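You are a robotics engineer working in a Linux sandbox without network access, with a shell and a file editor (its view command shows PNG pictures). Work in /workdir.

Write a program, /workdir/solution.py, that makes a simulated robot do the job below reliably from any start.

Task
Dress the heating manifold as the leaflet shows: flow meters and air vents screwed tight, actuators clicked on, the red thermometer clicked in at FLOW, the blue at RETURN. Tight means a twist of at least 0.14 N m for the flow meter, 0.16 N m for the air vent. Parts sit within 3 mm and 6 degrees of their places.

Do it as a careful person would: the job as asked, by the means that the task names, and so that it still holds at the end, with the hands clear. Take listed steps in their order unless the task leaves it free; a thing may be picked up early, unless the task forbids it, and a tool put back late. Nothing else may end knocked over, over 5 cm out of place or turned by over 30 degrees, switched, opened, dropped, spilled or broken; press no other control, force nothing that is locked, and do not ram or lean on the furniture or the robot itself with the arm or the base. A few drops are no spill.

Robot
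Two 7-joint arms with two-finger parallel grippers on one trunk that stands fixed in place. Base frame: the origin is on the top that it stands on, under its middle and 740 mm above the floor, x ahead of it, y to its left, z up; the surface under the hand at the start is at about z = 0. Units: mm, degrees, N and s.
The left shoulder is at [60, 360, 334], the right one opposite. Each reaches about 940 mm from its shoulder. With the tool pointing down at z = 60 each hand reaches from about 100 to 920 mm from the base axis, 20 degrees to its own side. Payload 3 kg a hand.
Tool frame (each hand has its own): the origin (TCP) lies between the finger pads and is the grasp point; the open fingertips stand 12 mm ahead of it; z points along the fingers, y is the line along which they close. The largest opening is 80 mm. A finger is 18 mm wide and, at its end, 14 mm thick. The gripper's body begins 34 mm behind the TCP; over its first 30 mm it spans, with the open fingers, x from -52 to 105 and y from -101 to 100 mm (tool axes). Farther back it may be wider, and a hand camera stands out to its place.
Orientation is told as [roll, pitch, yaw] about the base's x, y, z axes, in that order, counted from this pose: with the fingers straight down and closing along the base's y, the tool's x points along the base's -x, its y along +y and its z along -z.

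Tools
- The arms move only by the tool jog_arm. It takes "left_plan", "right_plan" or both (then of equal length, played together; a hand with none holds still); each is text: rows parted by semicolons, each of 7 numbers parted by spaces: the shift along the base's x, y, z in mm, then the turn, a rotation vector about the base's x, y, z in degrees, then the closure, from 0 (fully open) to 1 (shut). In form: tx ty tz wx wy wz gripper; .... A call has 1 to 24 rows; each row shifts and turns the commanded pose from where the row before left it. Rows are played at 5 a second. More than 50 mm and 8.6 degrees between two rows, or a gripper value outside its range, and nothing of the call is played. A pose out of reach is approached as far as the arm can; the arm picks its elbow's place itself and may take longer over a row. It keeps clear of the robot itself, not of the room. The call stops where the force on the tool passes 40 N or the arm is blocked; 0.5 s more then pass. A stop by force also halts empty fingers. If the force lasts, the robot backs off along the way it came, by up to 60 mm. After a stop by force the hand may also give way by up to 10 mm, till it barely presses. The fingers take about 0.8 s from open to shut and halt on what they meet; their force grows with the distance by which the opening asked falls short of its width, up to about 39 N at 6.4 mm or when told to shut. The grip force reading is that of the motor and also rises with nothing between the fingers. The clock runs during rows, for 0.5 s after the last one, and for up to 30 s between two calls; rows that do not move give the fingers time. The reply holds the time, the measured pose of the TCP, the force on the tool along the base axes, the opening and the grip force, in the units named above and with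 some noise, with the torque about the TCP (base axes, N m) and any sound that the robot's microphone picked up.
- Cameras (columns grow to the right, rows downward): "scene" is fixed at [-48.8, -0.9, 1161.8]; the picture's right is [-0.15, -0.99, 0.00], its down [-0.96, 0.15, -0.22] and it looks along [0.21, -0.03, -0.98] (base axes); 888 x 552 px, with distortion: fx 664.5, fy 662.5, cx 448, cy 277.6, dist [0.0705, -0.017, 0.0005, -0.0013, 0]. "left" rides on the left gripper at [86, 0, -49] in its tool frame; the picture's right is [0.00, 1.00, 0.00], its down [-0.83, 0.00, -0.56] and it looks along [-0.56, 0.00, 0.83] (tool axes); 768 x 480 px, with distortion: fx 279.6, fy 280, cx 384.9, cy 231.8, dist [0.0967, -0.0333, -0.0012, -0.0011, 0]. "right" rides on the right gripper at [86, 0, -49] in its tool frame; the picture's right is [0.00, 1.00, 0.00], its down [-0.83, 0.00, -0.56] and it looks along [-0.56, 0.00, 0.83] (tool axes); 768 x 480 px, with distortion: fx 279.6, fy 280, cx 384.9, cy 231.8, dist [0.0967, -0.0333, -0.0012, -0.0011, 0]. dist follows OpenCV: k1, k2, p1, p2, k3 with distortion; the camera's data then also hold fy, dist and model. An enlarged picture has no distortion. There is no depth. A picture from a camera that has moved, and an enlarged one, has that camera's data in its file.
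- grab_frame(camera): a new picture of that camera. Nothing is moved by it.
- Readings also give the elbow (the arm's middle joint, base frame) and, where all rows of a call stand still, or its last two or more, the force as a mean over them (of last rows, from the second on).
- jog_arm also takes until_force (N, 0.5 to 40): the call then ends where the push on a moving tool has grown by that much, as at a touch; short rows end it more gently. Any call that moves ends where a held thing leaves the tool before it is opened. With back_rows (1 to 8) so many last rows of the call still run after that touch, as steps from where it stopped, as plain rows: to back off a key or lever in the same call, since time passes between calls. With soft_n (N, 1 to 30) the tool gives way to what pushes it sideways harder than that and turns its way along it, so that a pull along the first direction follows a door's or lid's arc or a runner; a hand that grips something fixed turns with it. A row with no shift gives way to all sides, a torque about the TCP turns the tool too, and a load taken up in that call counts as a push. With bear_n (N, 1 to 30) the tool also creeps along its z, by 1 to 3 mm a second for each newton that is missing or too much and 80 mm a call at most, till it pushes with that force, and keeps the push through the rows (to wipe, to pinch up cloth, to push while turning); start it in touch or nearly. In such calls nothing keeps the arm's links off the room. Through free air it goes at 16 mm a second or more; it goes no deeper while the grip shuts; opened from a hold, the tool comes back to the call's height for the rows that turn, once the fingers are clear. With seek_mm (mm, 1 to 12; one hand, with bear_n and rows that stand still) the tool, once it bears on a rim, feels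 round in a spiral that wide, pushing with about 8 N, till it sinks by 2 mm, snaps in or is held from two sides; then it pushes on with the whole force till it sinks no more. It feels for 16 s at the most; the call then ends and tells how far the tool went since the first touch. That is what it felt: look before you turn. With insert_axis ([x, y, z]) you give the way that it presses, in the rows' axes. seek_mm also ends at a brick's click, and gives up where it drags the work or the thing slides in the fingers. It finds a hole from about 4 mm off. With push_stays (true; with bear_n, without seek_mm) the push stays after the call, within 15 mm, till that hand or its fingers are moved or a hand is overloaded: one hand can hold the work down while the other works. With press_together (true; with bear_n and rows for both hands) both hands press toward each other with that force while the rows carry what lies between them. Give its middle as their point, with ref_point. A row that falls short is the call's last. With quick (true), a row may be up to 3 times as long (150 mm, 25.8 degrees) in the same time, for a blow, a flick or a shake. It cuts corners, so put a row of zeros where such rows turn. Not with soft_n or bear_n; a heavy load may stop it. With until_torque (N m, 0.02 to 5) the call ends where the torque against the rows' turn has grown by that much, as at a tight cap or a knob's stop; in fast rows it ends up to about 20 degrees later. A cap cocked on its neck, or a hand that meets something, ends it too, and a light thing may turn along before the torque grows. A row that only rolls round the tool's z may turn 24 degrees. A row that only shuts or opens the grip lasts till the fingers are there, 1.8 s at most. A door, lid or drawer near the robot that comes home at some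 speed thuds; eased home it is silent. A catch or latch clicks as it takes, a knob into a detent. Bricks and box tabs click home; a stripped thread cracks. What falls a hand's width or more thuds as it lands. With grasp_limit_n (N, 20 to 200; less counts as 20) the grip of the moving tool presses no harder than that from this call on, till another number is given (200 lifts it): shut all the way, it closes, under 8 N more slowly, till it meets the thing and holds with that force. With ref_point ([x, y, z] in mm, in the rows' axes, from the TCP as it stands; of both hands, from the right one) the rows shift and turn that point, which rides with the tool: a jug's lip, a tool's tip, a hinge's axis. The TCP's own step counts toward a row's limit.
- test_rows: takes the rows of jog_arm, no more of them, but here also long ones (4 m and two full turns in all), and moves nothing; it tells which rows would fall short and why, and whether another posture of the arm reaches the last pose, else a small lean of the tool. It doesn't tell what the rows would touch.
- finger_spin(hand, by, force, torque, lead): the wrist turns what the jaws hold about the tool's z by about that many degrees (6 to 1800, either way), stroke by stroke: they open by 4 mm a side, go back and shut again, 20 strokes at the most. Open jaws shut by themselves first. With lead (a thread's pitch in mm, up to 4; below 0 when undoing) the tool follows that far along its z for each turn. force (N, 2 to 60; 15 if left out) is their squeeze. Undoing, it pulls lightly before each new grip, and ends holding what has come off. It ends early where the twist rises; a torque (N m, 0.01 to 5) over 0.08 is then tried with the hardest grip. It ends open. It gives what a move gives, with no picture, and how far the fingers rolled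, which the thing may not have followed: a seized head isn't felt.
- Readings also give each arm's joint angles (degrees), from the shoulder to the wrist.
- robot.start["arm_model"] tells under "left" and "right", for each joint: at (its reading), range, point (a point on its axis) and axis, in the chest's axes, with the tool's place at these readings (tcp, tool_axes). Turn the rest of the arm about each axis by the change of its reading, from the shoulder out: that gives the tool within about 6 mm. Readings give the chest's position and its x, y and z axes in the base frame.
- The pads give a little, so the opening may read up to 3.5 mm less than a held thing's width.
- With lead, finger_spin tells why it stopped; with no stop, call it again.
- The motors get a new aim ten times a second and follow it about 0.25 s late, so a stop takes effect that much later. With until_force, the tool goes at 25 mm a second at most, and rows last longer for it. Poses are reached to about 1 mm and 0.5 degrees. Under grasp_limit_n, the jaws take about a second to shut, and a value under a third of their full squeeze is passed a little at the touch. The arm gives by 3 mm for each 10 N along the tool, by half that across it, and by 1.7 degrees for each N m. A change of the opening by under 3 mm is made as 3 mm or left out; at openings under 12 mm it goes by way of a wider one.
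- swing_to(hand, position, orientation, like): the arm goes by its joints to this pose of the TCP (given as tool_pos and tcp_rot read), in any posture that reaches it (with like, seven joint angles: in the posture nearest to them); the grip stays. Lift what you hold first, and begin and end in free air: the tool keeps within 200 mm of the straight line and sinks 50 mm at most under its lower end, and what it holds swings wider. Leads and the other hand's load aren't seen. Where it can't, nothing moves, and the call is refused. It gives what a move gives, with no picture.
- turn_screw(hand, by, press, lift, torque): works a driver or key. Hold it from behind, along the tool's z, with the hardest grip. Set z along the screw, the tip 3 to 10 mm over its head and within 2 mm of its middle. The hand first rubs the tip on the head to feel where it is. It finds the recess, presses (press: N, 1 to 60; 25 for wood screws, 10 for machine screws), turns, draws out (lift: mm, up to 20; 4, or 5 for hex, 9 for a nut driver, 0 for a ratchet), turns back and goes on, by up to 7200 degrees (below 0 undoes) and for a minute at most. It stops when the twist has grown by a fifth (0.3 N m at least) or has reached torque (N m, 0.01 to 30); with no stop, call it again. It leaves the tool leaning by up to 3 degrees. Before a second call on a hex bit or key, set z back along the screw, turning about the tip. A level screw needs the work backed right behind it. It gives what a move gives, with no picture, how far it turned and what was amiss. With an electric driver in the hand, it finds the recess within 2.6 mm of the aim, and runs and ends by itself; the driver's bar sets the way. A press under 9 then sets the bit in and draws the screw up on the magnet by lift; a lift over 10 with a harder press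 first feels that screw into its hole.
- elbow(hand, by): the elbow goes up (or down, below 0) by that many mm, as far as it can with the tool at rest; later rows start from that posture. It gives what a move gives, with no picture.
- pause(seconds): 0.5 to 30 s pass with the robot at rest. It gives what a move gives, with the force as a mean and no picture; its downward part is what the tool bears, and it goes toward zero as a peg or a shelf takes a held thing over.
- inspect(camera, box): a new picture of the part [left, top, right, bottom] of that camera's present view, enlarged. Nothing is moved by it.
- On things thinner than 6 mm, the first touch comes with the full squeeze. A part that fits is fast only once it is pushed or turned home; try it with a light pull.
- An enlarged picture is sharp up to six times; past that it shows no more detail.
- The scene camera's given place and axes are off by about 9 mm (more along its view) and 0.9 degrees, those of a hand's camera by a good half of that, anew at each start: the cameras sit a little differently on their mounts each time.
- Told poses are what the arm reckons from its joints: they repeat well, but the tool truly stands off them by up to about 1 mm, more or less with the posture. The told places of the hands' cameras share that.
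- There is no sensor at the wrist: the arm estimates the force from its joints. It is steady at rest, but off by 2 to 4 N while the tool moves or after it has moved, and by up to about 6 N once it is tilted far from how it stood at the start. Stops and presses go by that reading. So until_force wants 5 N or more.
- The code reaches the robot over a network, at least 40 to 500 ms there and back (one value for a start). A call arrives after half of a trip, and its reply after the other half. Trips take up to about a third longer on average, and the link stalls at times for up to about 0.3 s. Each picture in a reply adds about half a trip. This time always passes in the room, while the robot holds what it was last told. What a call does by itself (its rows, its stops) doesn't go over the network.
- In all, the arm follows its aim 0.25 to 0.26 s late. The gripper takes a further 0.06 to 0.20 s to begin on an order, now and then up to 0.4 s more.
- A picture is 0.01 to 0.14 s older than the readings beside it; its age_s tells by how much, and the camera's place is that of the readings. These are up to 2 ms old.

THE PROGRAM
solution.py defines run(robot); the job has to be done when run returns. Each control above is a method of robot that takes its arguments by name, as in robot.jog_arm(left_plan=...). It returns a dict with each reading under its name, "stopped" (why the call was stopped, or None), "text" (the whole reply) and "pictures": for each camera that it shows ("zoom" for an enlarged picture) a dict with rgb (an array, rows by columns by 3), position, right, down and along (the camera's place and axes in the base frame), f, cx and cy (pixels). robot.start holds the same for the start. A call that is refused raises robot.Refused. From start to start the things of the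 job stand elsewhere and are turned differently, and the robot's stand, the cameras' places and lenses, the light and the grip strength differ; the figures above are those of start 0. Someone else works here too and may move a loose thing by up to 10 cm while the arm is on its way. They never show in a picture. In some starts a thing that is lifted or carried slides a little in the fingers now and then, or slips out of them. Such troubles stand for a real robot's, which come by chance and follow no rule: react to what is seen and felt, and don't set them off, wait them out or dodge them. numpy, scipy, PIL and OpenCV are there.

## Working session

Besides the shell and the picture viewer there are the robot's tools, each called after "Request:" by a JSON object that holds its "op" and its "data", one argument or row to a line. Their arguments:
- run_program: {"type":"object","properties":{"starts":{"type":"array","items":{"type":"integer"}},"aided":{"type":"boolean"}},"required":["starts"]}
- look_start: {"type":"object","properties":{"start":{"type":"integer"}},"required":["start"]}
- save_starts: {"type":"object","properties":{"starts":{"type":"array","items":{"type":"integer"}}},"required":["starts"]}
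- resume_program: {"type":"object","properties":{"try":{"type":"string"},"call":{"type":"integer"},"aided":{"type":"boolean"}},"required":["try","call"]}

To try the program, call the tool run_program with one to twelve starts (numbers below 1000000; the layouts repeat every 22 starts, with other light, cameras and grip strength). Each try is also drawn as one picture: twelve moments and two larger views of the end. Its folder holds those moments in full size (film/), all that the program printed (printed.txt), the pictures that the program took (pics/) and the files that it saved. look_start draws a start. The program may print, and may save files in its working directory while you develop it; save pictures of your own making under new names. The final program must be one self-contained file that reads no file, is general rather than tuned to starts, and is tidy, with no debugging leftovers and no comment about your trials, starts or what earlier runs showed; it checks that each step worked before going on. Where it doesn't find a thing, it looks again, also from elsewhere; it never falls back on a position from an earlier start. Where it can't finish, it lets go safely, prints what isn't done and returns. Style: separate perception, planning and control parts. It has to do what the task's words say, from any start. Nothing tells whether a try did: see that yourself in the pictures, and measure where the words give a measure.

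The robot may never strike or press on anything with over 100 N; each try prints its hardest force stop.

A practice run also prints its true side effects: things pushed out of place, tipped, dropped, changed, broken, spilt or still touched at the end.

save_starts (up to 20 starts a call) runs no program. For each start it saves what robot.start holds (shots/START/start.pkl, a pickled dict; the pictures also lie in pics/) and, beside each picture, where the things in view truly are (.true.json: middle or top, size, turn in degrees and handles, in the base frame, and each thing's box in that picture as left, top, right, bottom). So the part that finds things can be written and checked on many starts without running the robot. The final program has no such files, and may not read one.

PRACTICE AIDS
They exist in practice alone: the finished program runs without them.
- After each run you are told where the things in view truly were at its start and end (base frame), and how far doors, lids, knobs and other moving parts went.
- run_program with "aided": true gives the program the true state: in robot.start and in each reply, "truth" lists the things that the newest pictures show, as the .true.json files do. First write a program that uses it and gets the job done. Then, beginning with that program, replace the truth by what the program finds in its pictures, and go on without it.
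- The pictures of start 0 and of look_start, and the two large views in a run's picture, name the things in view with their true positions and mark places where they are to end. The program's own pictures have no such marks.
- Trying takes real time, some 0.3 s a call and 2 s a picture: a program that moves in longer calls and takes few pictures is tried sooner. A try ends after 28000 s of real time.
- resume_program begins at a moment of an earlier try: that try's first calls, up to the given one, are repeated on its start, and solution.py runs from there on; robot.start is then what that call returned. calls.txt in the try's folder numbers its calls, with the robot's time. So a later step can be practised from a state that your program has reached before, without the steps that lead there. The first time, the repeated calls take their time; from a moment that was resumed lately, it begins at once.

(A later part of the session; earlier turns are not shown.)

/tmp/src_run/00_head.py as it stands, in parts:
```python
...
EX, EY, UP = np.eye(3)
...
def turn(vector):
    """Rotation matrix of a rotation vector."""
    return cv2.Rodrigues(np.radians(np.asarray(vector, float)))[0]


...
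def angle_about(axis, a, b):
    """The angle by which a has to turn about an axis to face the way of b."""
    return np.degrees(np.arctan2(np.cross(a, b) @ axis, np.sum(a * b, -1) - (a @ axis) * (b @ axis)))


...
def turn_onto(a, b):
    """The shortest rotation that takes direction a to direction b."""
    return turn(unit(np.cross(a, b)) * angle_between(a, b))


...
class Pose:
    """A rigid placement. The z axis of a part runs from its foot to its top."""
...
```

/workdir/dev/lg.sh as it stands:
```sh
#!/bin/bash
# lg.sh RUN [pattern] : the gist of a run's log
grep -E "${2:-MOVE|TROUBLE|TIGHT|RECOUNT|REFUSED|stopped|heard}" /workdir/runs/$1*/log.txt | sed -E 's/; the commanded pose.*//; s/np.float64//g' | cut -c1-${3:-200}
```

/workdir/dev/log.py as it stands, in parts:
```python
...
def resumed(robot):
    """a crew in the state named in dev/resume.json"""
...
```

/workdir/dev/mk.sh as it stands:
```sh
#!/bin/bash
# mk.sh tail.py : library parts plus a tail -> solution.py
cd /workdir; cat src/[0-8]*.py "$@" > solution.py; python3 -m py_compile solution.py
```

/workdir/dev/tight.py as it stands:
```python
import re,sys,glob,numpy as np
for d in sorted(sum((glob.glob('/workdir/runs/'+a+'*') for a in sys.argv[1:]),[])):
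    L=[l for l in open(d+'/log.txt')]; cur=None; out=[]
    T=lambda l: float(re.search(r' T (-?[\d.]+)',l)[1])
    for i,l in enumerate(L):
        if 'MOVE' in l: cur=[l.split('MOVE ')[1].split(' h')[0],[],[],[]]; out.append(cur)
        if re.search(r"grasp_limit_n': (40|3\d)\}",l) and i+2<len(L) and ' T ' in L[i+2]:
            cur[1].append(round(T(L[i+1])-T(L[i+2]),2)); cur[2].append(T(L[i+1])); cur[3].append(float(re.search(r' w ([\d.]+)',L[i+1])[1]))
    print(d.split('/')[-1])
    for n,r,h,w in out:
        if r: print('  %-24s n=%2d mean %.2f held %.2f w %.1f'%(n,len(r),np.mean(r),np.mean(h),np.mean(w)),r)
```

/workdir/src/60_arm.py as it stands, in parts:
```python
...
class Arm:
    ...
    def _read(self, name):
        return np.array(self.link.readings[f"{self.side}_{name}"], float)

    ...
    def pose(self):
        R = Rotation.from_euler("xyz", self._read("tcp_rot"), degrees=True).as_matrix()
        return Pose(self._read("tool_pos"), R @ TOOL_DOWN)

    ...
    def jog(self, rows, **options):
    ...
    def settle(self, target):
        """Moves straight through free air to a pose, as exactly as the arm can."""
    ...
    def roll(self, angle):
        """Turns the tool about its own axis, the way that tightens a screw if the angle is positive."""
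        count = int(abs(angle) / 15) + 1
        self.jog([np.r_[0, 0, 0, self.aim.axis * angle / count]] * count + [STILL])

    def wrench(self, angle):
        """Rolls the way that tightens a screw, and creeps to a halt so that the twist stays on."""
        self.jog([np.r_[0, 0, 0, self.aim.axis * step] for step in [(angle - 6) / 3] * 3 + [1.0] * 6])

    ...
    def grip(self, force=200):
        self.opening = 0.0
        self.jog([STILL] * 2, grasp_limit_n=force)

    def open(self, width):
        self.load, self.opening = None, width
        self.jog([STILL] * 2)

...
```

```bash
cd /workdir && export OMP_NUM_THREADS=1 OPENBLAS_NUM_THREADS=1 && python dev/tight.py 064 063 | cut -c1-260; cat dev/off.py; dev/lg.sh 064_start97 'MOVE|TROUBLE|RECOUNT|locate_resting' 220 | tail -60
```

```text
063_start71
  flow meter 1 right       n= 3 mean 0.24 held 0.34 w 22.9 [0.23, 0.24, 0.25]
  flow meter 2 right       n= 3 mean 0.25 held 0.34 w 22.9 [0.23, 0.27, 0.24]
  flow meter 3 right       n= 3 mean 0.20 held 0.26 w 22.9 [0.21, 0.19, 0.19]
  flow meter 4 left        n= 3 mean 0.24 held 0.24 w 22.9 [0.25, 0.27, 0.2]
  air vent at FLOW left    n= 3 mean 0.47 held 0.45 w 31.4 [0.43, 0.5, 0.49]
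  air vent at RETURN left  n= 3 mean 0.50 held 0.54 w 31.4 [0.54, 0.48, 0.47]
063_start86
  flow meter 1 right       n= 3 mean 0.34 held 0.41 w 23.0 [0.29, 0.37, 0.36]
  flow meter 2 left        n= 3 mean 0.29 held 0.39 w 22.8 [0.28, 0.31, 0.29]
  flow meter 3 right       n= 3 mean 0.28 held 0.51 w 23.0 [0.3, 0.33, 0.22]
  flow meter 4 right       n= 3 mean 0.29 held 0.60 w 22.8 [0.29, 0.3, 0.27]
  air vent at FLOW left    n= 3 mean 0.37 held 0.39 w 31.3 [0.23, 0.32, 0.55]
  air vent at RETURN left  n= 3 mean 0.38 held 0.42 w 31.4 [0.36, 0.35, 0.44]
063_start87
  flow meter 1 left        n= 3 mean 0.23 held 0.21 w 22.9 [0.27, 0.21, 0.22]
  flow meter 2 left        n= 3 mean 0.25 held 0.17 w 22.7 [0.26, 0.22, 0.26]
  flow meter 3 right       n= 4 mean 0.16 held 0.01 w 22.7 [0.18, 0.12, 0.1, 0.24]
  flow meter 4 right       n= 3 mean 0.19 held 0.14 w 23.0 [0.23, 0.17, 0.17]
  air vent at FLOW left    n= 3 mean 0.25 held 0.25 w 31.4 [0.09, 0.29, 0.36]
  air vent at RETURN left  n= 3 mean 0.38 held 0.41 w 31.4 [0.38, 0.38, 0.38]
063_start88
  flow meter 1 right       n= 3 mean 0.17 held 0.26 w 22.7 [0.16, 0.18, 0.17]
  flow meter 2 left        n= 3 mean 0.20 held 0.38 w 22.7 [0.22, 0.19, 0.19]
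  flow meter 3 right       n= 3 mean 0.20 held 0.34 w 22.7 [0.2, 0.23, 0.17]
  flow meter 4 right       n= 3 mean 0.21 held 0.31 w 22.9 [0.22, 0.22, 0.2]
  air vent at FLOW left    n= 3 mean 0.27 held 0.38 w 31.5 [0.31, 0.3, 0.2]
  air vent at RETURN left  n= 3 mean 0.34 held 0.32 w 31.5 [0.35, 0.34, 0.32]
063_start90
  flow meter 1 right       n= 3 mean 0.20 held 0.12 w 22.5 [0.21, 0.2, 0.19]
  flow meter 2 left        n= 3 mean 0.23 held 0.24 w 22.8 [0.22, 0.26, 0.22]
  flow meter 3 left        n= 3 mean 0.18 held 0.32 w 22.8 [0.24, 0.08, 0.21]
  flow meter 4 left        n= 5 mean 0.13 held 0.19 w 23.0 [0.02, 0.12, 0.09, 0.2, 0.22]
  air vent at FLOW left    n= 3 mean 0.37 held 0.42 w 31.5 [0.36, 0.4, 0.36]
  air vent at RETURN left  n= 3 mean 0.29 held 0.33 w 31.2 [0.11, 0.34, 0.43]
064_start91
  flow meter 1 right       n= 3 mean 0.18 held 0.27 w 22.6 [0.16, 0.19, 0.18]
  flow meter 2 left        n= 3 mean 0.26 held 0.22 w 22.7 [0.27, 0.27, 0.25]
  flow meter 3 right       n= 3 mean 0.20 held 0.27 w 22.9 [0.24, 0.23, 0.13]
  flow meter 4 left        n= 3 mean 0.21 held 0.22 w 22.6 [0.2, 0.2, 0.22]
  air vent at FLOW left    n= 3 mean 0.27 held 0.22 w 31.4 [0.23, 0.31, 0.28]
  air vent at RETURN left  n= 3 mean 0.26 held 0.22 w 31.4 [0.25, 0.26, 0.27]
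064_start94
  flow meter 1 right       n=32 mean 0.11 held 0.17 w 22.9 [0.13, 0.09, 0.09, 0.1, 0.13, 0.12, 0.14, 0.13, 0.14, 0.11, 0.13, 0.11, 0.11, -0.01, 0.1, 0.11, 0.11, 0.13, 0.11, 0.02, 0.13, 0.12, 0.13, 0.1, 0.13, 0.1, 0.13, 0.11, 0.12, 0.11, 0.11, 0.14]
  flow meter 2 left        n= 5 mean 0.15 held 0.22 w 22.8 [0.17, 0.09, 0.11, 0.18, 0.2]
  flow meter 3 left        n= 3 mean 0.26 held 0.22 w 23.1 [0.25, 0.25, 0.27]
  flow meter 4 left        n= 3 mean 0.24 held 0.25 w 22.7 [0.23, 0.22, 0.26]
  air vent at FLOW left    n= 3 mean 0.39 held 0.37 w 31.5 [0.38, 0.42, 0.36]
  air vent at RETURN left  n= 3 mean 0.31 held 0.32 w 31.5 [0.36, 0.31, 0.26]
064_start95
  flow meter 1 right       n= 3 mean 0.20 held 0.16 w 23.0 [0.18, 0.2, 0.22]
  flow meter 2 right       n= 3 mean 0.25 held 0.28 w 23.0 [0.25, 0.31, 0.2]
  flow meter 3 right       n= 3 mean 0.17 held 0.14 w 22.9 [0.12, 0.19, 0.19]
  flow meter 4 left        n=10 mean 0.12 held 0.17 w 22.9 [0.12, 0.14, 0.11, 0.11, 0.08, 0.12, 0.01, 0.15, 0.19, 0.13]
  air vent at FLOW left    n= 3 mean 0.26 held 0.32 w 31.3 [0.26, 0.22, 0.29]
  air vent at RETURN left  n= 3 mean 0.38 held 0.34 w 31.5 [0.38, 0.4, 0.35]
064_start96
  flow meter 1 right       n= 3 mean 0.22 held 0.30 w 23.2 [0.23, 0.18, 0.25]
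  flow meter 2 right       n= 3 mean 0.18 held 0.27 w 23.2 [0.16, 0.24, 0.15]
  flow meter 3 left        n= 3 mean 0.26 held 0.35 w 23.2 [0.25, 0.26, 0.28]
  flow meter 4 left        n= 3 mean 0.23 held 0.27 w 23.1 [0.21, 0.29, 0.18]
  air vent at FLOW right   n= 3 mean 0.45 held 0.50 w 31.5 [0.49, 0.39, 0.47]
  air vent at RETURN left  n= 3 mean 0.53 held 0.60 w 31.2 [0.57, 0.62, 0.39]
064_start97
  flow meter 1 left        n= 3 mean 0.25 held 0.17 w 23.0 [0.21, 0.28, 0.25]
  flow meter 2 right       n= 3 mean 0.17 held 0.22 w 23.0 [0.09, 0.24, 0.17]
  flow meter 3 left        n= 3 mean 0.16 held 0.14 w 23.0 [0.14, 0.16, 0.18]
  flow meter 4 left        n= 3 mean 0.21 held 0.07 w 23.0 [0.2, 0.21, 0.22]
  air vent at FLOW left    n= 3 mean 0.33 held 0.13 w 31.4 [0.33, 0.33, 0.32]
  air vent at RETURN left  n= 3 mean 0.19 held 0.02 w 31.4 [0.23, 0.15, 0.19]
"""offline helpers"""
import glob,json,os,pickle,time,sys
from PIL import Image
exec(''.join(open(f).read() for f in sorted(glob.glob(os.environ.get('SRC','/workdir/src')+'/[0-8]*.py'))))
np.set_printoptions(precision=2,suppress=True,linewidth=170)
def pic(f):
    j=json.load(open(f[:-4]+'.json')); j['rgb']=np.array(Image.open(f).convert('RGB')); return j
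def load(f,cam,screens=(),opening=80):
    v=View(pic(f),cam); tool=v.told*HAND_CAMERA.inverse(); v.name=os.path.basename(f)
    v.screens=[s.moved(tool) for s in fingers(opening)+HAND[:1]]+STAND+list(screens); return v
def draw(v,bodies,solids=(),gamma=.8,up=1):
    im=(255*(v.rgb/255.)**gamma).astype('u1'); im=cv2.resize(im,None,fx=up,fy=up,interpolation=cv2.INTER_CUBIC)
    def dots(P,col):
        px,seen=v.look(P)
        for u in (px[seen]+.5)*up-.5: cv2.circle(im,(int(u[0]*16),int(u[1]*16)),10,col,-1,cv2.LINE_AA,4)
    for shape,pose in bodies: dots(shape.edges(pose,v.pose.p,max(1,3/up/v.scale(pose.p)))[0],(0,255,0))
    for s in solids:
        P=s.surface(4); L=np.abs(s.pose.local(P))/s.half
        dots(P[(((L>.999).sum(1)>=2) if not s.cylinder else (L[:,2]>.999)&(np.hypot(L[:,0],L[:,1])>.99))&(P[:,2]>-1)],(255,0,255))
    return im
def mont(ims,cols,scale=1,out='/workdir/v/m.png',rot=True):
    ims=[cv2.resize(i[::-1,::-1] if rot else i,None,fx=scale,fy=scale,interpolation=cv2.INTER_AREA) for i in ims]; h=max(i.shape[0] for i in ims); w=max(i.shape[1] for i in ims)
    M=np.zeros((h*-(-len(ims)//cols),w*cols,3),'u1')
    for k,i in enumerate(ims): M[k//cols*h:k//cols*h+i.shape[0],k%cols*w:k%cols*w+i.shape[1]]=i
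    Image.fromarray(M).save(out)
def start(n): return pickle.load(open(f'/workdir/shots/{n}/start.pkl','rb'))
class Fake:
    """kinematic stand-in for the robot"""
    class Refused(Exception): pass
    def __init__(s,n):
        s.start=start(n); s.r={k:v for k,v in s.start.items() if k not in('pictures','arm_model')}; s.n=0
        s.ch={h:Chain(s.start['arm_model'][h],Pose(s.start['chest position'],np.transpose(s.start['chest axes']))) for h in HANDS}
    def swing_to(s,hand,position,orientation,like):
        s.n+=1; s.r=dict(s.r); s.r.update({hand+'_tool_pos':position,hand+'_tcp_rot':orientation,hand+'_joint angles':like}); return s.r
    def jog_arm(s,**k): return s.r
    def grab_frame(s,camera): print('   pic',camera,np.round(s.r[camera+'_tool_pos']),np.round(s.r[camera+'_tcp_rot']),np.round(s.r[camera+'_joint angles']),s.n); return {'pictures':s.start['pictures']}
    def inspect(s,camera,box): return {'pictures':{'zoom':s.start['pictures'][camera]}}
def survey_of(d):
    """calibrated views of a survey run"""
    cams={h:Camera() for h in HANDS}; W=[];Z=[]; last=None
    for f in sorted(glob.glob(d+'/pics/*.png')):
        k=f[:-4].split('_')[-1]
        if '/000_' in f or k=='scene': continue
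        if k=='zoom': Z.append(load(f,cams[last]))
        else: last=k; W.append(load(f,cams[k]))
    Z=Z[:-1]
    for h in HANDS: learn_table(cams[h],[v for v in W if v.camera is cams[h]])
    m0=find_manifold(W); ms={h:calibrate(c,[v for v in W+Z if v.camera is c],m0) for h,c in cams.items()}
    for h in HANDS: cams[h].m=ms[h]
    a,b=ms.values(); m=Manifold(Pose((a.pose.p+b.pose.p)/2,turn(UP*(heading_of(a.pose.R[:,0]+b.pose.R[:,0])))))
    for v in W+Z: v.screens+=m.solids; v.__dict__.pop('depth',None)
    lf=find_leaflet(W,m)
    for v in W+Z: v.screens.append(Leaflet.SHEET.moved(lf)); v.__dict__.pop('depth',None)
    return W,Z,m,lf,cams,pickle.load(open(d+'/truth.pkl','rb'))
def cached(d):
    f='/tmp/cache_'+os.path.basename(d)+'.pkl'
    if not os.path.exists(f):
        W,Z,m,lf,cams,T=survey_of(d); pickle.dump(([(v.name,[h for h in HANDS if cams[h] is v.camera][0]) for v in W+Z],len(W),(m.pose.p,m.pose.R),(lf.p,lf.R),{h:(c.error.p,c.error.R,c.table) for h,c in cams.items()},T),open(f,'wb'))
    names,n,m,lf,cs,T=pickle.load(open(f,'rb')); m=Manifold(Pose(*m)); lf=Pose(*lf); cams={h:Camera() for h in HANDS}
    for h,c in cams.items(): c.error=Pose(*cs[h][:2]); c.table=cs[h][2]
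    V=[load(d+'/pics/'+k,cams[h],m.solids+[Leaflet.SHEET.moved(lf)]) for k,h in names]
    return V[:n],V[n:],m,lf,cams,T
SURVEYS=sorted(glob.glob('/workdir/runs/019_*')+glob.glob('/workdir/runs/020_*'))
def truth_error(kind,pose,T):
    c=[t for t in T if kind.name in t['name']]
    if not c: return None
    t=min(c,key=lambda t:np.linalg.norm(kind.middle(pose)-t['centre'])); d=kind.middle(pose)-t['centre']
    return d,angle_between(pose.axis,direction(t['yaw'],t['tilt']))
def found(d):
    return [([k for k in KINDS if k.name==n][0],Pose(p,R)) for n,p,R in pickle.load(open('/tmp/found_'+os.path.basename(d)+'.pkl','rb'))]
def crop(v,k,P,size=200,r=55,dots=True):
    c=k.middle(P); u=v.look(c[None])[0][0]; h=r*v.scale(c); up=size/2/h
    A=np.array([[up,0,size/2-up*u[0]],[0,up,size/2-up*u[1]]])
    im=cv2.warpAffine((255*(v.rgb/255.)**.8).astype('u1'),A,(size,size),flags=cv2.INTER_CUBIC)
    if dots:
        px,seen=v.look(k.edges(P,v.pose.p,r*8/size)[0])
        for w in px[seen]@A[:,:2].T+A[:,2]: cv2.circle(im,(int(w[0]*16),int(w[1]*16)),8,(0,255,0),-1,cv2.LINE_AA,4)
    return im
[967] MOVE actuator ^ right h35 t70 s0 r-15 [ 364.8 -500.5   20.5] tilt 90 -> [ 280.  -400.    26.5] cost 1.4 0.1 cpu 175
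[975]   locate_resting actuator d=[ 0.3 -0.2  0. ] ang=0.1 s=0.80
[992]   locate_resting actuator d=[ 0.5 -2.1  0. ] ang=0.0 s=0.87
[992] MOVE actuator 3 left h38 t0 s0 r0 [ 280.5 -402.1   26.5] tilt 0 -> [ 285.  -164.9   93. ] cost 1.0 0.0 cpu 177
[1001]   locate_resting actuator d=[-2.5  0.2  0. ] ang=0.0 s=0.81
[1007] TROUBLE the actuator slipped out of the fingers
[1014] RECOUNT gone [] new [] missing ['actuator'] cpu 177
[1063] RECOUNT gone [] new [('actuator', [210.0, 411.0, 26.0], 0)] missing [] cpu 197
[1063] MOVE actuator ^ left h35 t70 s0 r0 [210.  410.9  26.5] tilt 0 -> [480.  500.   26.5] cost 0.1 0.3 cpu 198
[1069]   locate_resting actuator d=[ 1.4 -3.2  0. ] ang=180.0 s=0.82
[1069] TROUBLE the actuator lies otherwise than expected
[1078] RECOUNT gone [('actuator', [211.0, 408.0, 26.0], 180)] new [] missing ['actuator'] cpu 201
[1128] RECOUNT gone [] new [('actuator', [210.0, 412.0, 26.0], 0)] missing [] cpu 223
[1128] MOVE actuator ^ left h35 t70 s0 r0 [209.6 411.7  26.5] tilt 0 -> [480.  500.   26.5] cost 0.1 0.3 cpu 224
[1135]   locate_resting actuator d=[ 1.9 -4.2  0. ] ang=180.0 s=0.83
[1135] TROUBLE the actuator lies otherwise than expected
[1144] RECOUNT gone [('actuator', [212.0, 408.0, 26.0], 180)] new [] missing ['actuator'] cpu 227
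[1196] RECOUNT gone [] new [] missing ['actuator'] cpu 248
[1196] MOVE actuator ~ right pinch-6.0 [ 661.7 -521.    20.5] tilt 90 -> [ 480.  -500.    20.5] cost 0.2 0.3 cpu 253
[1203]   locate_resting actuator d=[0.7 0.8 0. ] ang=0.0 s=0.77
[1209] TROUBLE the actuator slipped out of the fingers
[1216] RECOUNT gone [] new [('actuator', [523.0, -508.0, 26.0], 180)] missing ['actuator'] cpu 256
[1266] RECOUNT gone [] new [] missing ['actuator'] cpu 279
[1266] MOVE actuator ~ right h16 t150 s0 r0 [ 523.2 -508.3   26.5] tilt 180 -> [ 480.  -500.    22.1] cost 0.2 0.2 cpu 285
[1272]   locate_resting actuator d=[-0.6  0.3  0. ] ang=0.0 s=0.93
[1283]   locate_resting actuator d=[4.  1.6 0. ] ang=0.2 s=0.81
[1283] MOVE actuator ^ right h35 t70 s0 r0 [ 484.  -498.4   20.5] tilt 90 -> [330.  150.   26.5] cost 0.8 0.3 cpu 292
[1295]   locate_resting actuator d=[ 0.2 -0.2  0. ] ang=0.3 s=0.64
[1313]   locate_resting actuator d=[-1.7 -0.1  0. ] ang=0.0 s=0.92
[1313] MOVE actuator 3 left h38 t0 s0 r0 [328.3 149.9  26.5] tilt 0 -> [ 285.  -164.9   93. ] cost 0.3 0.0 cpu 295
[1322]   locate_resting actuator d=[-1.5 -0.8  0. ] ang=0.0 s=0.70
[1390] RECOUNT gone [] new [('actuator', [210.0, 412.0, 26.0], 0)] missing [] cpu 320
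[1390] MOVE actuator ^ left h35 t70 s0 r0 [209.8 411.7  26.5] tilt 0 -> [480.  500.   26.5] cost 0.1 0.3 cpu 320
[1397]   locate_resting actuator d=[ 1.8 -4.   0. ] ang=180.0 s=0.83
[1397] TROUBLE the actuator lies otherwise than expected
[1405] RECOUNT gone [('actuator', [212.0, 408.0, 26.0], 180)] new [] missing ['actuator'] cpu 323
[1457] RECOUNT gone [] new [] missing ['actuator'] cpu 341
[1509] RECOUNT gone [] new [('actuator', [210.0, 411.0, 26.0], 0)] missing [] cpu 361
[1509] MOVE actuator ^ left h35 t70 s0 r0 [209.9 411.   26.5] tilt 0 -> [480.  500.   26.5] cost 0.1 0.3 cpu 362
[1515]   locate_resting actuator d=[ 1.5 -3.3  0. ] ang=180.0 s=0.85
[1515] TROUBLE the actuator lies otherwise than expected
[1524] RECOUNT gone [('actuator', [211.0, 408.0, 26.0], 180)] new [] missing ['actuator'] cpu 365
[1574] RECOUNT gone [] new [('actuator', [210.0, 412.0, 26.0], 0)] missing [] cpu 387
[1574] MOVE actuator ^ left h35 t70 s0 r0 [209.8 411.6  26.5] tilt 0 -> [480.  500.   26.5] cost 0.1 0.3 cpu 388
[1581]   locate_resting actuator d=[ 1.6 -3.7  0. ] ang=180.0 s=0.86
[1581] TROUBLE the actuator lies otherwise than expected
[1590] RECOUNT gone [('actuator', [211.0, 408.0, 26.0], 180)] new [] missing ['actuator'] cpu 391
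[1642] RECOUNT gone [] new [] missing ['actuator'] cpu 407
[1693] RECOUNT gone [] new [('actuator', [210.0, 411.0, 26.0], 0)] missing [] cpu 425
[1693] MOVE actuator ^ left h35 t70 s0 r0 [209.8 411.3  26.5] tilt 0 -> [480.  500.   26.5] cost 0.1 0.3 cpu 426
[1699]   locate_resting actuator d=[ 1.6 -3.6  0. ] ang=180.0 s=0.80
[1699] TROUBLE the actuator lies otherwise than expected
[1708] RECOUNT gone [('actuator', [211.0, 408.0, 26.0], 180)] new [] missing ['actuator'] cpu 429
[1758] RECOUNT gone [] new [('actuator', [210.0, 411.0, 26.0], 0)] missing [] cpu 452
[1758] MOVE actuator ^ left h35 t70 s0 r0 [209.6 411.4  26.5] tilt 0 -> [480.  500.   26.5] cost 0.1 0.3 cpu 452
[1765]   locate_resting actuator d=[ 1.9 -3.7  0. ] ang=180.0 s=0.82
[1765] TROUBLE the actuator lies otherwise than expected
[1774] RECOUNT gone [('actuator', [212.0, 408.0, 26.0], 180)] new [] missing ['actuator'] cpu 455
[1826] RECOUNT gone [] new [] missing ['actuator'] cpu 474
[1826] TROUBLE there is no actuator that the arms can get at
```

```bash
cd /workdir && cat dev/L dev/lg.sh; dev/lg.sh 064_start94 'MOVE|TROUBLE' 200 | head -12; grep -n "finger_spin" runs/064_start94/log.txt | head -12 | cut -c1-520; cat runs/064_start94/printed.txt; ls runs/064_start94 | grep -v '^o0\|^state' 
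```

```text
#!/bin/bash
awk -v a=$2 -v b=$3 '{n=substr($1,2)+0} n>=a&&n<=b' /workdir/runs/$1*/log.txt | sed -E 's/; the commanded pose.*//; s/np.float64//g' | grep -v REFUSED| cut -c1-${4:-190}
#!/bin/bash
# lg.sh RUN [pattern] : the gist of a run's log
grep -E "${2:-MOVE|TROUBLE|TIGHT|RECOUNT|REFUSED|stopped|heard}" /workdir/runs/$1*/log.txt | sed -E 's/; the commanded pose.*//; s/np.float64//g' | cut -c1-${3:-200}
[51] MOVE air vent ~ left h6 t90 s0 r12 [ 469.1 -147.1   16. ] tilt 90 -> [530. 350.  16.] cost 1.6 0.2 cpu 84
[73] MOVE flow meter 1 right h44 t0 s0 r0 [398.   83.5  28. ] tilt 0 -> [373.9 -65.2  94.5] cost 0.1 0.1 cpu 85
[252] MOVE flow meter ^ right h42 t72 s0 r0 [444.5 205.3  11. ] tilt 97 -> [480. 200.  28.] cost 0.2 0.4 cpu 87
[272] MOVE flow meter 2 left h44 t0 s0 r0 [479.4 200.2  28. ] tilt 0 -> [ 373.9 -115.2   94.5] cost 0.1 0.0 cpu 88
[332] MOVE flow meter ~ left h11 t-90 s0 r0 [346.  113.8  11. ] tilt 97 -> [480. 200.  11.] cost 0.2 0.1 cpu 92
[349] MOVE flow meter ^ left h42 t72 s0 r0 [479.1 202.   11. ] tilt 97 -> [480. 200.  28.] cost 0.2 0.6 cpu 94
[367] MOVE flow meter 3 left h44 t0 s0 r0 [480.3 200.   28. ] tilt 0 -> [ 374.  -165.2   94.5] cost 0.1 0.0 cpu 95
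[417] MOVE flow meter ~ right h11 t110 s0 r0 [252.6 106.1  11. ] tilt 97 -> [430. 150.  11.] cost 0.4 0.3 cpu 98
[435] MOVE flow meter ^ right h42 t72 s0 r0 [430.1 151.9  11. ] tilt 97 -> [430. 150.  28.] cost 0.3 0.4 cpu 99
[454] MOVE flow meter 4 left h44 t0 s0 r0 [430.1 150.5  28. ] tilt 0 -> [ 374.  -215.2   94.5] cost 0.1 0.0 cpu 101
[506] MOVE air vent at FLOW left h37 t0 s0 r0 [ 478.8 -269.2   27. ] tilt 0 -> [ 374.  -280.2   93.5] cost 0.2 0.0 cpu 103
[552] MOVE air vent ^ left h34 t70 s0 r0 [534.3 350.4  16. ] tilt 90 -> [480. 350.  27.] cost 0.2 0.3 cpu 104
84:[101] * finger_spin r {'by': 853, 'force': 15, 'lead': 1.5} t=214 [374.7 -64.9 110.7] F [ 0.2 -1.7 -0.4] w 25.5 q7 -22.4 T -0.02 fingers rolled: 853.0 | strokes: 6
85:[102] * finger_spin r {'by': 480, 'force': 15, 'lead': 1.5, 'torque': 0.25} t=248 [376.2 -64.8 109.2] F [-0.1 -0.7  0.5] w 25.5 q7 33.7 T 0.03 fingers rolled: 227.0 | strokes: 5 | stopped: it turns too hard, or the strokes slip, at about 0.23 N m
158:[179] * finger_spin r {'by': 480, 'force': 15, 'lead': 1.5, 'torque': 0.25} t=404 [374.5 -65.1 110.9] F [ 0.5 -2.4 -0.4] w 25.5 q7 -8.6 T 0.07 fingers rolled: 190.0 | strokes: 4 | stopped: the twist at the wrist rose to the torque asked for
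279:[302] * finger_spin l {'by': 841, 'force': 15, 'lead': 1.5} t=642 [ 374.3 -113.7  112.2] F [ 0.5 -0.4  1.8] w 25.5 q7 -159.8 T 0.06 fingers rolled: 841.0 | strokes: 6
280:[303] * finger_spin l {'by': 480, 'force': 15, 'lead': 1.5, 'torque': 0.25} t=685 [ 375.5 -114.8  111. ] F [0.2 0.6 3. ] w 25.5 q7 -88.6 T 0.0 fingers rolled: 276.0 | strokes: 5 | stopped: the twist at the wrist rose to the torque asked for
371:[395] * finger_spin l {'by': 925, 'force': 15, 'lead': 1.5} t=878 [ 374.5 -165.3  111.8] F [ 0.1 -0.6  1.5] w 25.5 q7 -71.7 T 0.11 fingers rolled: 925.0 | strokes: 7
372:[396] * finger_spin l {'by': 480, 'force': 15, 'lead': 1.5, 'torque': 0.25} t=911 [ 374.8 -164.9  111.2] F [ 0.2 -0.3  0.9] w 25.5 q7 -44.8 T -0.1 fingers rolled: 144.0 | strokes: 5 | stopped: the twist at the wrist rose to the torque asked for
459:[484] * finger_spin l {'by': 910, 'force': 15, 'lead': 1.5} t=1096 [ 374.8 -215.4  111.5] F [-0.6 -0.3  2.7] w 25.5 q7 -56.8 T -0.08 fingers rolled: 910.0 | strokes: 7
460:[485] * finger_spin l {'by': 480, 'force': 15, 'lead': 1.5, 'torque': 0.25} t=1128 [ 374.6 -215.5  111.3] F [ 0.  -0.1  1.3] w 25.5 q7 -60.8 T 0.07 fingers rolled: 180.0 | strokes: 5 | stopped: the twist at the wrist rose to the torque asked for
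502:[530] * finger_spin l {'by': 818, 'force': 15, 'lead': 1.5} t=1243 [ 375.4 -280.4  104.2] F [-0.1  0.9  2.7] w 48.6 q7 -159.6 T -0.04 fingers rolled: 818.0 | strokes: 6
503:[531] * finger_spin l {'by': 480, 'force': 15, 'lead': 1.5, 'torque': 0.25} t=1279 [ 374.9 -279.4  104. ] F [2.  0.9 2.2] w 48.3 q7 -20.0 T 0.08 fingers rolled: 265.0 | strokes: 4 | stopped: the twist at the wrist rose to the torque asked for
573:[603] * finger_spin l {'by': 903, 'force': 15, 'lead': 1.5} t=1444 [ 284.9 -280.2  105.1] F [-0.5  1.8  1. ] w 48.3 q7 -41.2 T 0.11 fingers rolled: 903.0 | strokes: 7
The fingers slip on the flow meter 1 before it is felt to be tight.
The manifold is dressed.
calls 1113 t 2297.4 cpu 168
calls.txt
film
film.png
log.txt
o1008_held.jpg
o1013_resting.jpg
o1022_resting.jpg
o1031_held.jpg
o1032_guide.jpg
o1041_fitted.jpg
o1049_resting.jpg
o1061_resting.jpg
o1066_resting.jpg
o1078_held.jpg
o1083_resting.jpg
o1092_resting.jpg
o1101_held.jpg
o1102_guide.jpg
o1111_fitted.jpg
pics
printed.txt
solution.py
world.pkl
```

```bash
cd /workdir && dev/L 064_start94 100 135 200; sed -n 100,112p runs/064_start94/calls.txt | cut -c1-200
```

```text
[100]   jog_arm r  t=154 [373.4 -64.5 114.7] F [-0.3 -2.7  1.8] w 26.4 q7 18.9 T 0.07 
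[101] * finger_spin r {'by': 853, 'force': 15, 'lead': 1.5} t=214 [374.7 -64.9 110.7] F [ 0.2 -1.7 -0.4] w 25.5 q7 -22.4 T -0.02 fingers rolled: 853.0 | strokes: 6
[102] * finger_spin r {'by': 480, 'force': 15, 'lead': 1.5, 'torque': 0.25} t=248 [376.2 -64.8 109.2] F [-0.1 -0.7  0.5] w 25.5 q7 33.7 T 0.03 fingers rolled: 227.0 | strokes: 5 | stopped: it turns to
[105]   jog_arm r  t=250 [376.  -64.8 109.5] F [ 1.2 -0.9  1.3] w 25.5 q7 118.4 T -0.05 
[106]   jog_arm r  t=252 [376.1 -64.9 109.4] F [ 1.3 -1.2  1.6] w 34.5 q7 118.4 T -0.05 
[107]   jog_arm r  t=253 [372.9 -64.2 109.3] F [ 1.5 -2.4  1.3] w 34.5 q7 118.8 T -0.02 
[108] * jog_arm r {'until_force': 10} t=254 [372.9 -64.   91.6] F [ 2.4 -2.5  0.6] w 34.5 q7 113.8 T 0.03 
[109]   jog_arm r  t=255 [373.1 -64.   91.6] F [ 0.7 -1.   2. ] w 34.5 q7 91.9 T 0.04 
[110] * jog_arm r {'grasp_limit_n': 40} t=256 [373.7 -63.6  91.4] F [2.2 1.9 1.8] w 22.8 q7 91.9 T 0.02 
[111]   jog_arm r  t=259 [374.9 -64.7  91.7] F [ 6.9 -2.3  0.6] w 23.1 q7 118.1 T 0.22 
[112]   jog_arm r  t=260 [374.9 -64.7  91.7] F [ 0.7 -1.9  0.7] w 34.2 q7 118.1 T 0.09 
[113]   jog_arm r  t=262 [373.5 -64.3  91.3] F [ 0.2 -2.4 -1.9] w 34.2 q7 73.1 T 0.03 
[114] * jog_arm r {'grasp_limit_n': 40} t=263 [374.  -63.9  91.8] F [ 1.9 -1.2 -0.8] w 22.8 q7 73.1 T 0.03 
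[115]   jog_arm r  t=266 [374.8 -64.7  92. ] F [ 7.  -3.4  2. ] w 23.1 q7 116.6 T 0.08 
[116]   jog_arm r  t=267 [374.9 -64.7  92. ] F [ 0.5 -1.8  2.1] w 34.2 q7 116.6 T -0.01 
[117]   jog_arm r  t=269 [372.8 -64.5  91.8] F [ 0.7 -1.7  1.7] w 34.2 q7 72.6 T -0.04 
[118] * jog_arm r {'grasp_limit_n': 40} t=270 [374.1 -64.   91.7] F [4.  0.8 1.3] w 22.8 q7 72.6 T 0.01 
[119]   jog_arm r  t=272 [375.  -64.5  91.9] F [ 6.  -0.5  2. ] w 23.1 q7 117.0 T 0.19 
[120]   jog_arm r  t=274 [375.  -64.5  91.9] F [-0.3 -1.9  1.2] w 34.2 q7 117.0 T 0.1 
[121]   jog_arm r  t=276 [373.2 -64.2  91.5] F [ 1.4 -1.4  1.8] w 34.2 q7 72.4 T -0.01 
[122] * jog_arm r {'grasp_limit_n': 40} t=277 [374.1 -64.   91.6] F [ 4.9 -0.6  1.5] w 22.8 q7 72.4 T -0.01 
[123]   jog_arm r  t=279 [374.9 -64.8  91.8] F [ 6.7 -1.9  1.4] w 23.1 q7 116.2 T 0.14 
[124]   jog_arm r  t=281 [374.9 -64.8  91.7] F [ 1.8 -1.9  1.4] w 34.2 q7 116.2 T 0.04 
[125]   jog_arm r  t=283 [372.8 -64.6  91.2] F [-0.4 -0.8  0.2] w 34.2 q7 72.4 T -0.01 
[126] * jog_arm r {'grasp_limit_n': 40} t=284 [374.  -64.1  91.8] F [2.5 0.7 1.1] w 22.8 q7 72.2 T 0.07 
[127]   jog_arm r  t=286 [375.  -64.4  91.8] F [ 3.3 -2.   1.2] w 23.1 q7 116.7 T 0.12 
[128]   jog_arm r  t=288 [375.1 -64.4  91.7] F [-0.5 -2.5 -0.5] w 34.2 q7 116.7 T -0.01 
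[129]   jog_arm r  t=289 [373.  -64.6  91.2] F [ 1.3 -1.4 -0.3] w 34.2 q7 72.3 T 0.02 
[130] * jog_arm r {'grasp_limit_n': 40} t=291 [374.1 -63.8  91.6] F [ 4.9  0.3 -0.6] w 22.8 q7 72.3 T 0.05 
[131]   jog_arm r  t=293 [374.8 -64.9  92.8] F [ 4.5 -4.   1.9] w 22.8 q7 116.4 T 0.19 
[132]   jog_arm r  t=295 [374.8 -64.9  92.8] F [-0.6 -1.8  0. ] w 33.6 q7 116.4 T 0.07 
[133]   jog_arm r  t=296 [372.9 -64.6  91.3] F [ 0.4 -1.5  0.6] w 33.6 q7 72.4 T 0.05 
[134] * jog_arm r {'grasp_limit_n': 40} t=298 [374.3 -64.2  92. ] F [ 2.7 -0.6  0.4] w 22.8 q7 72.4 T 0.0 
[135]   jog_arm r  t=300 [374.8 -64.6  92.6] F [ 5.8 -3.6  2.5] w 22.8 q7 116.8 T 0.13 
100 154.2 s jog_arm
101 213.5 s finger_spin
102 247.7 s finger_spin
103 247.8 s test_rows
104 247.8 s test_rows
105 250.5 s jog_arm
106 251.7 s jog_arm
107 252.7 s jog_arm
108 254.2 s jog_arm
109 255.3 s jog_arm
110 256.5 s jog_arm
111 258.9 s jog_arm
112 260.5 s jog_arm
```

```bash
cd /workdir && cat > dev/t_tight.py <<'EOF'
def run(robot):
    c,seats=resumed(robot); arm=c.arms['right']; arm.opening=34.0
    base=arm.pose; middle=base.R[:,0]; middle=turn(25*-UP)@middle
    def stroke(sq,dz,style):
        arm.roll(angle_about(-UP, arm.aim.R[:, 0], middle) - 22)
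        arm.settle(Pose([373.9,-64.3,91.5+dz],arm.aim.R))
        arm.grip(sq); f=arm.link.readings['right_gripper_force']; t0=arm.twist; w=arm.width
        st=''
        if style=='std': arm.wrench(44)
        elif style=='fast': arm.jog([np.r_[0,0,0,arm.aim.axis*s] for s in [5.5]*8])
        elif style=='slow': arm.jog([np.r_[0,0,0,arm.aim.axis*s] for s in [8]*3+[1.5]*12])
        else: st=str(bool(arm.jog([np.r_[0,0,0,arm.aim.axis*s] for s in [2.2]*20],until_torque=style)['stopped']))
        held=arm.twist; f2=arm.link.readings['right_gripper_force']; z=arm.pose.p[2]; arm.open(34)
        return '%.2f'%(held-arm.twist)+st[:1]+' (f%.0f/%.0f w%.1f z%.1f)'%(f,f2,w,z)
    for sq,dz,style in [(40,0,'std'),(200,0,'std'),(40,-1.8,'std'),(200,-1.8,'std'),(200,0,'fast'),(200,0,'slow'),(200,0,.15),(200,0,.2),(200,0,.25),(200,0,.3),(200,0,.4)]:
        print(sq,dz,style,[stroke(sq,dz,style) for _ in range(4)],flush=True)
    for tq in (.1,.15,.2,.25):
        o=[]
        for _ in range(4):
            arm.roll(angle_about(-UP, arm.aim.R[:, 0], middle) - 22)
            o.append(bool(arm.jog([np.r_[0,0,0,arm.aim.axis*s] for s in [2.2]*20],until_torque=tq)['stopped']))
        print('open',tq,o)
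    print(arm.link.heard)
EOF
echo '{"start":94,"state":"064_start94/state0073.pkl","call":109}' > dev/resume.json; ls runs/064_start94/state0073.pkl; dev/mk.sh dev/log.py dev/t_tight.py
```

```text
runs/064_start94/state0073.pkl
```

Request:
{"op": "resume_program", "data": {
  "try": "runs/064_start94",
  "call": 109
}}

```text
start 94: the program ran to its end; ended at 677 s after 252 calls; force stops 0; side effects: none; picture: runs/065_start94/film.png
truly, at the start (base frame, mm): locking collar middle [271.0, 183.0, 8.0], turned -132.0 degrees; adapter ring middle [218.0, -197.0, 6.0], turned 80.0 degrees; locking collar middle [129.0, -29.0, 8.0], turned -137.0 degrees; adapter ring middle [485.0, -348.0, 6.0], turned 91.0 degrees; locking collar middle [141.0, -169.0, 8.0], turned 72.0 degrees; adapter ring middle [361.0, -531.0, 6.0], turned 59.0 degrees; locking collar middle [331.0, 244.0, 8.0], turned 1.0 degrees; adapter ring middle [194.0, -414.0, 6.0], turned -143.0 degrees; flow meter middle [399.0, 84.0, 28.0], turned -106.0 degrees; valve actuator middle [386.0, -430.0, 27.0], turned -90.0 degrees; flow meter middle [254.0, 107.0, 11.0], turned 4.0 degrees; valve actuator middle [446.0, -448.0, 21.0], turned -33.0 degrees; flow meter middle [347.0, 115.0, 11.0], turned -81.0 degrees; valve actuator middle [584.0, -403.0, 21.0], turned -144.0 degrees; flow meter middle [445.0, 206.0, 11.0], turned -112.0 degrees; valve actuator middle [538.0, -506.0, 21.0], turned -79.0 degrees
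truly, at the end (base frame, mm): adapter ring middle [218.0, -197.0, 6.0], turned 80.0 degrees; locking collar middle [129.0, -29.0, 8.0], turned -137.0 degrees; adapter ring middle [485.0, -348.0, 6.0], turned 91.0 degrees; locking collar middle [141.0, -169.0, 8.0], turned 72.0 degrees; adapter ring middle [194.0, -414.0, 6.0], turned -143.0 degrees; flow meter middle [375.0, -65.0, 94.0], turned -112.0 degrees; flow meter middle [254.0, 107.0, 11.0], turned 4.0 degrees; valve actuator middle [446.0, -448.0, 21.0], turned -33.0 degrees; flow meter middle [347.0, 115.0, 11.0], turned -81.0 degrees; valve actuator middle [584.0, -403.0, 21.0], turned -144.0 degrees; valve actuator middle [538.0, -506.0, 21.0], turned -79.0 degrees; red thermometer middle [465.0, -93.0, 22.0], turned -90.0 degrees; air vent middle [481.0, -269.0, 27.0], turned -101.0 degrees; blue thermometer middle [465.0, -17.0, 22.0], turned -90.0 degrees; leaflet middle [622.0, -122.0, 133.0], turned -89.0 degrees
40 0 std ['0.17 (f37/37 w22.8 z93.1)', '0.21 (f37/37 w22.8 z92.9)', '0.21 (f37/37 w22.8 z92.9)', '0.20 (f37/37 w22.8 z92.9)']
200 0 std ['0.23 (f37/37 w22.8 z93.0)', '0.22 (f37/37 w22.8 z93.1)', '0.22 (f37/37 w22.8 z92.8)', '0.16 (f37/37 w22.8 z92.7)']
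40 -1.8 std ['0.19 (f37/37 w23.1 z90.9)', '0.24 (f37/37 w23.1 z90.9)', '0.16 (f37/37 w23.1 z90.7)', '0.21 (f37/37 w23.1 z90.7)']
200 -1.8 std ['0.21 (f37/37 w23.1 z91.0)', '0.22 (f37/37 w23.1 z90.8)', '0.20 (f37/37 w23.1 z90.1)', '0.20 (f37/37 w23.1 z90.8)']
200 0 fast ['0.21 (f37/37 w22.8 z92.9)', '0.07 (f37/38 w22.8 z92.9)', '0.19 (f37/37 w22.8 z93.0)', '0.24 (f37/37 w22.8 z93.0)']
200 0 slow ['0.24 (f37/37 w22.8 z92.9)', '0.24 (f37/37 w22.8 z92.8)', '0.06 (f37/37 w22.8 z92.2)', '0.24 (f37/37 w22.8 z92.8)']
200 0 0.15 ['-0.16T (f37/36 w22.8 z92.3)', '-0.21T (f37/37 w22.8 z91.3)', '-0.19T (f37/37 w22.8 z91.2)', '-0.16T (f37/37 w23.1 z91.1)']
200 0 0.2 ['-0.15T (f37/37 w23.1 z91.1)', '-0.17T (f37/37 w22.8 z92.4)', '-0.14T (f37/37 w23.1 z91.1)', '-0.14T (f37/37 w23.1 z91.8)']
200 0 0.25 ['-0.14T (f36/37 w23.1 z91.8)', '-0.21T (f36/37 w23.1 z91.5)', '-0.14T (f37/37 w23.1 z91.4)', '-0.04T (f37/37 w23.1 z91.5)']
200 0 0.3 ['-0.20T (f37/37 w22.8 z91.8)', '-0.13T (f37/37 w23.1 z92.0)', '-0.13T (f37/36 w23.1 z92.0)', '-0.08T (f37/37 w23.1 z92.0)']
200 0 0.4 ['0.24F (f37/37 w22.8 z91.9)', '0.15F (f38/37 w22.8 z91.8)', '0.22F (f37/37 w22.8 z91.8)', '0.20F (f37/37 w22.8 z91.8)']
open 0.1 [False, True, True, True]
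open 0.15 [False, False, False, True]
open 0.2 [False, False, True, True]
open 0.25 [False, False, False, False]
```

```bash
cd /workdir && cat > dev/t_tight.py <<'EOF'
def run(robot):
    c,seats=resumed(robot); arm=c.arms['right']; arm.opening=34.0
    base=arm.pose; middle=base.R[:,0]; middle=turn(22*-UP)@middle
    print('tool axis',base.axis*57.3, arm.joints)
    def stroke(sq,recentre=False):
        arm.roll(angle_about(-UP, arm.aim.R[:, 0], middle) - 22)
        arm.grip(sq)
        if recentre: arm.aim=arm.pose
        arm.wrench(44)
        held=arm.twist; F=arm._read('wrist_force'); P=arm.pose.p; arm.open(34); F=F-arm._read('wrist_force')
        return '%.2f'%(held-arm.twist)+' F%s'%F.round().astype(int)
    print('as is',[stroke(40) for _ in range(5)],arm.pose.p,flush=True)
    for dx,dy,dz in [(0,0,0),(-1,0,0),(1,0,0),(2,0,0),(1,1.5,0),(1,-1.5,0),(1,0,-1.5),(1,0,1.5),(0,0,0)]:
        arm.aim=arm.pose
        arm.settle(Pose([373.9+dx,-64.5+dy,91.5+dz],turn_onto(arm.aim.axis,-UP)@arm.aim.R))
        print(dx,dy,dz,[stroke(40) for _ in range(5)],arm.pose.p,arm.pose.axis*57.3,flush=True)
    print(arm.link.heard)
EOF
dev/mk.sh dev/log.py dev/t_tight.py
```

```text
(no output)
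```

Request:
{"op": "resume_program", "data": {
  "try": "runs/064_start94",
  "call": 109
}}

```text
start 94: the program ran to its end; ended at 586 s after 211 calls; force stops 0; side effects: none; picture: runs/066_start94/film.png
truly, at the start (base frame, mm): locking collar middle [271.0, 183.0, 8.0], turned -132.0 degrees; adapter ring middle [218.0, -197.0, 6.0], turned 80.0 degrees; locking collar middle [129.0, -29.0, 8.0], turned -137.0 degrees; adapter ring middle [485.0, -348.0, 6.0], turned 91.0 degrees; locking collar middle [141.0, -169.0, 8.0], turned 72.0 degrees; adapter ring middle [361.0, -531.0, 6.0], turned 59.0 degrees; locking collar middle [331.0, 244.0, 8.0], turned 1.0 degrees; adapter ring middle [194.0, -414.0, 6.0], turned -143.0 degrees; flow meter middle [399.0, 84.0, 28.0], turned -106.0 degrees; valve actuator middle [386.0, -430.0, 27.0], turned -90.0 degrees; flow meter middle [254.0, 107.0, 11.0], turned 4.0 degrees; valve actuator middle [446.0, -448.0, 21.0], turned -33.0 degrees; flow meter middle [347.0, 115.0, 11.0], turned -81.0 degrees; valve actuator middle [584.0, -403.0, 21.0], turned -144.0 degrees; flow meter middle [445.0, 206.0, 11.0], turned -112.0 degrees; valve actuator middle [538.0, -506.0, 21.0], turned -79.0 degrees
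truly, at the end (base frame, mm): adapter ring middle [218.0, -197.0, 6.0], turned 80.0 degrees; locking collar middle [129.0, -29.0, 8.0], turned -137.0 degrees; adapter ring middle [485.0, -348.0, 6.0], turned 91.0 degrees; locking collar middle [141.0, -169.0, 8.0], turned 72.0 degrees; adapter ring middle [361.0, -531.0, 6.0], turned 59.0 degrees; adapter ring middle [194.0, -414.0, 6.0], turned -143.0 degrees; flow meter middle [375.0, -65.0, 94.0], turned -112.0 degrees; valve actuator middle [386.0, -430.0, 27.0], turned -90.0 degrees; flow meter middle [254.0, 107.0, 11.0], turned 4.0 degrees; valve actuator middle [446.0, -448.0, 21.0], turned -33.0 degrees; flow meter middle [347.0, 115.0, 11.0], turned -81.0 degrees; valve actuator middle [584.0, -403.0, 21.0], turned -144.0 degrees; valve actuator middle [538.0, -506.0, 21.0], turned -79.0 degrees; red thermometer middle [465.0, -93.0, 22.0], turned -90.0 degrees; air vent middle [481.0, -269.0, 27.0], turned -101.0 degrees; blue thermometer middle [465.0, -17.0, 22.0], turned -90.0 degrees
tool axis [ -0.2   0.1 -57.3] [ 86.1  13.1 -38.6 149.5  23.1  21.8  91.9]
as is ['0.28 F[6 1 0]', '0.21 F[8 1 1]', '0.25 F[7 1 1]', '0.27 F[7 1 1]', '0.23 F[7 1 0]'] [375.  -63.9  92. ]
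0 0 0 ['0.27 F[ 5 -1  2]', '0.28 F[5 0 2]', '0.25 F[5 0 2]', '0.25 F[5 0 2]', '0.17 F[ 5 -1  1]'] [375.  -64.1  92. ] [ -0.1  -0.1 -57.3]
-1 0 0 ['0.25 F[11  1  0]', '0.28 F[11  1  0]', '0.17 F[10  2  0]', '0.29 F[10  2  0]', '0.24 F[ 6 -1  4]'] [374.7 -64.7  92.6] [  0.3   0.2 -57.3]
1 0 0 ['0.29 F[0 0 0]', '0.28 F[0 0 0]', '0.33 F[0 0 0]', '0.33 F[0 0 0]', '0.27 F[0 0 0]'] [375.  -64.   91.8] [ -0.4  -0.3 -57.3]
2 0 0 ['0.28 F[-5 -1  1]', '0.26 F[-5  0  1]', '0.31 F[-4 -2  0]', '0.25 F[-6  0  1]', '0.29 F[-6 -1  2]'] [374.9 -64.8  91. ] [ -0.3   0.1 -57.3]
1 1.5 0 ['0.20 F[-1  0  1]', '0.28 F[0 0 0]', '0.36 F[1 0 0]', '0.32 F[-1  0  0]', '0.25 F[1 0 0]'] [375.2 -63.1  91.2] [  0.1  -0.  -57.3]
1 -1.5 0 ['0.19 F[-1  2  0]', '0.29 F[-3  2  0]', '0.34 F[-3  1  1]', '0.18 F[-2  1  0]', '0.27 F[-3  2  0]'] [375.2 -65.9  91.8] [  0.3   0.3 -57.3]
1 0 -1.5 ['0.19 F[0 0 0]', '0.31 F[ 1  1 -1]', '0.28 F[ 1 -1  0]', '0.25 F[1 0 0]', '0.28 F[1 0 0]'] [374.9 -64.3  89.6] [ -0.1  -0.2 -57.3]
1 0 1.5 ['0.23 F[0 0 0]', '0.27 F[0 0 0]', '0.30 F[0 0 0]', '0.24 F[0 0 0]', '0.26 F[0 0 0]'] [375.  -64.3  93. ] [ -0.    0.2 -57.3]
0 0 0 ['0.24 F[2 1 2]', '0.21 F[2 1 3]', '0.34 F[2 1 3]', '0.22 F[5 0 0]', '0.28 F[4 0 2]'] [374.7 -64.9  92.8] [  0.3  -0.1 -57.3]
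```

```bash
cd /workdir && cat > dev/t_tight.py <<'EOF'
def run(robot):
    c,seats=resumed(robot); arm=c.arms['right']; arm.opening=34.0
    base=arm.pose; middle=base.R[:,0]; middle=turn(25*-UP)@middle
    def stroke(steps,start=-25):
        arm.roll(angle_about(-UP, arm.aim.R[:, 0], middle) +start)
        arm.grip(40); q=arm.joints
        arm.jog([np.r_[0,0,0,arm.aim.axis*s] for s in steps]); dq=arm.joints-q
        held=arm.twist; arm.open(34)
        stroke.dq=dq
        return '%.2f'%(held-arm.twist)
    for name,steps,st in [('orig50',[44/3]*3+[1]*6,-25),('44',[38/3]*3+[1]*6,-25),('44b',[38/3]*3+[1]*6,-19),('taper',[12,12,9,6,4,3,2,1,1],-25),('slow3',[10,10,9]+[3]*7,-25),('tail10',[13,13,13]+[1]*11,-25),('orig50',[44/3]*3+[1]*6,-25),('short',[3]*6+[1]*4,-10),('short2',[2]*10,-10)]:
        print(name,[stroke(steps,st) for _ in range(5)],stroke.dq,arm.joints,flush=True)
    print(arm.link.heard)
EOF
dev/mk.sh dev/log.py dev/t_tight.py
```

```text
(no output)
```

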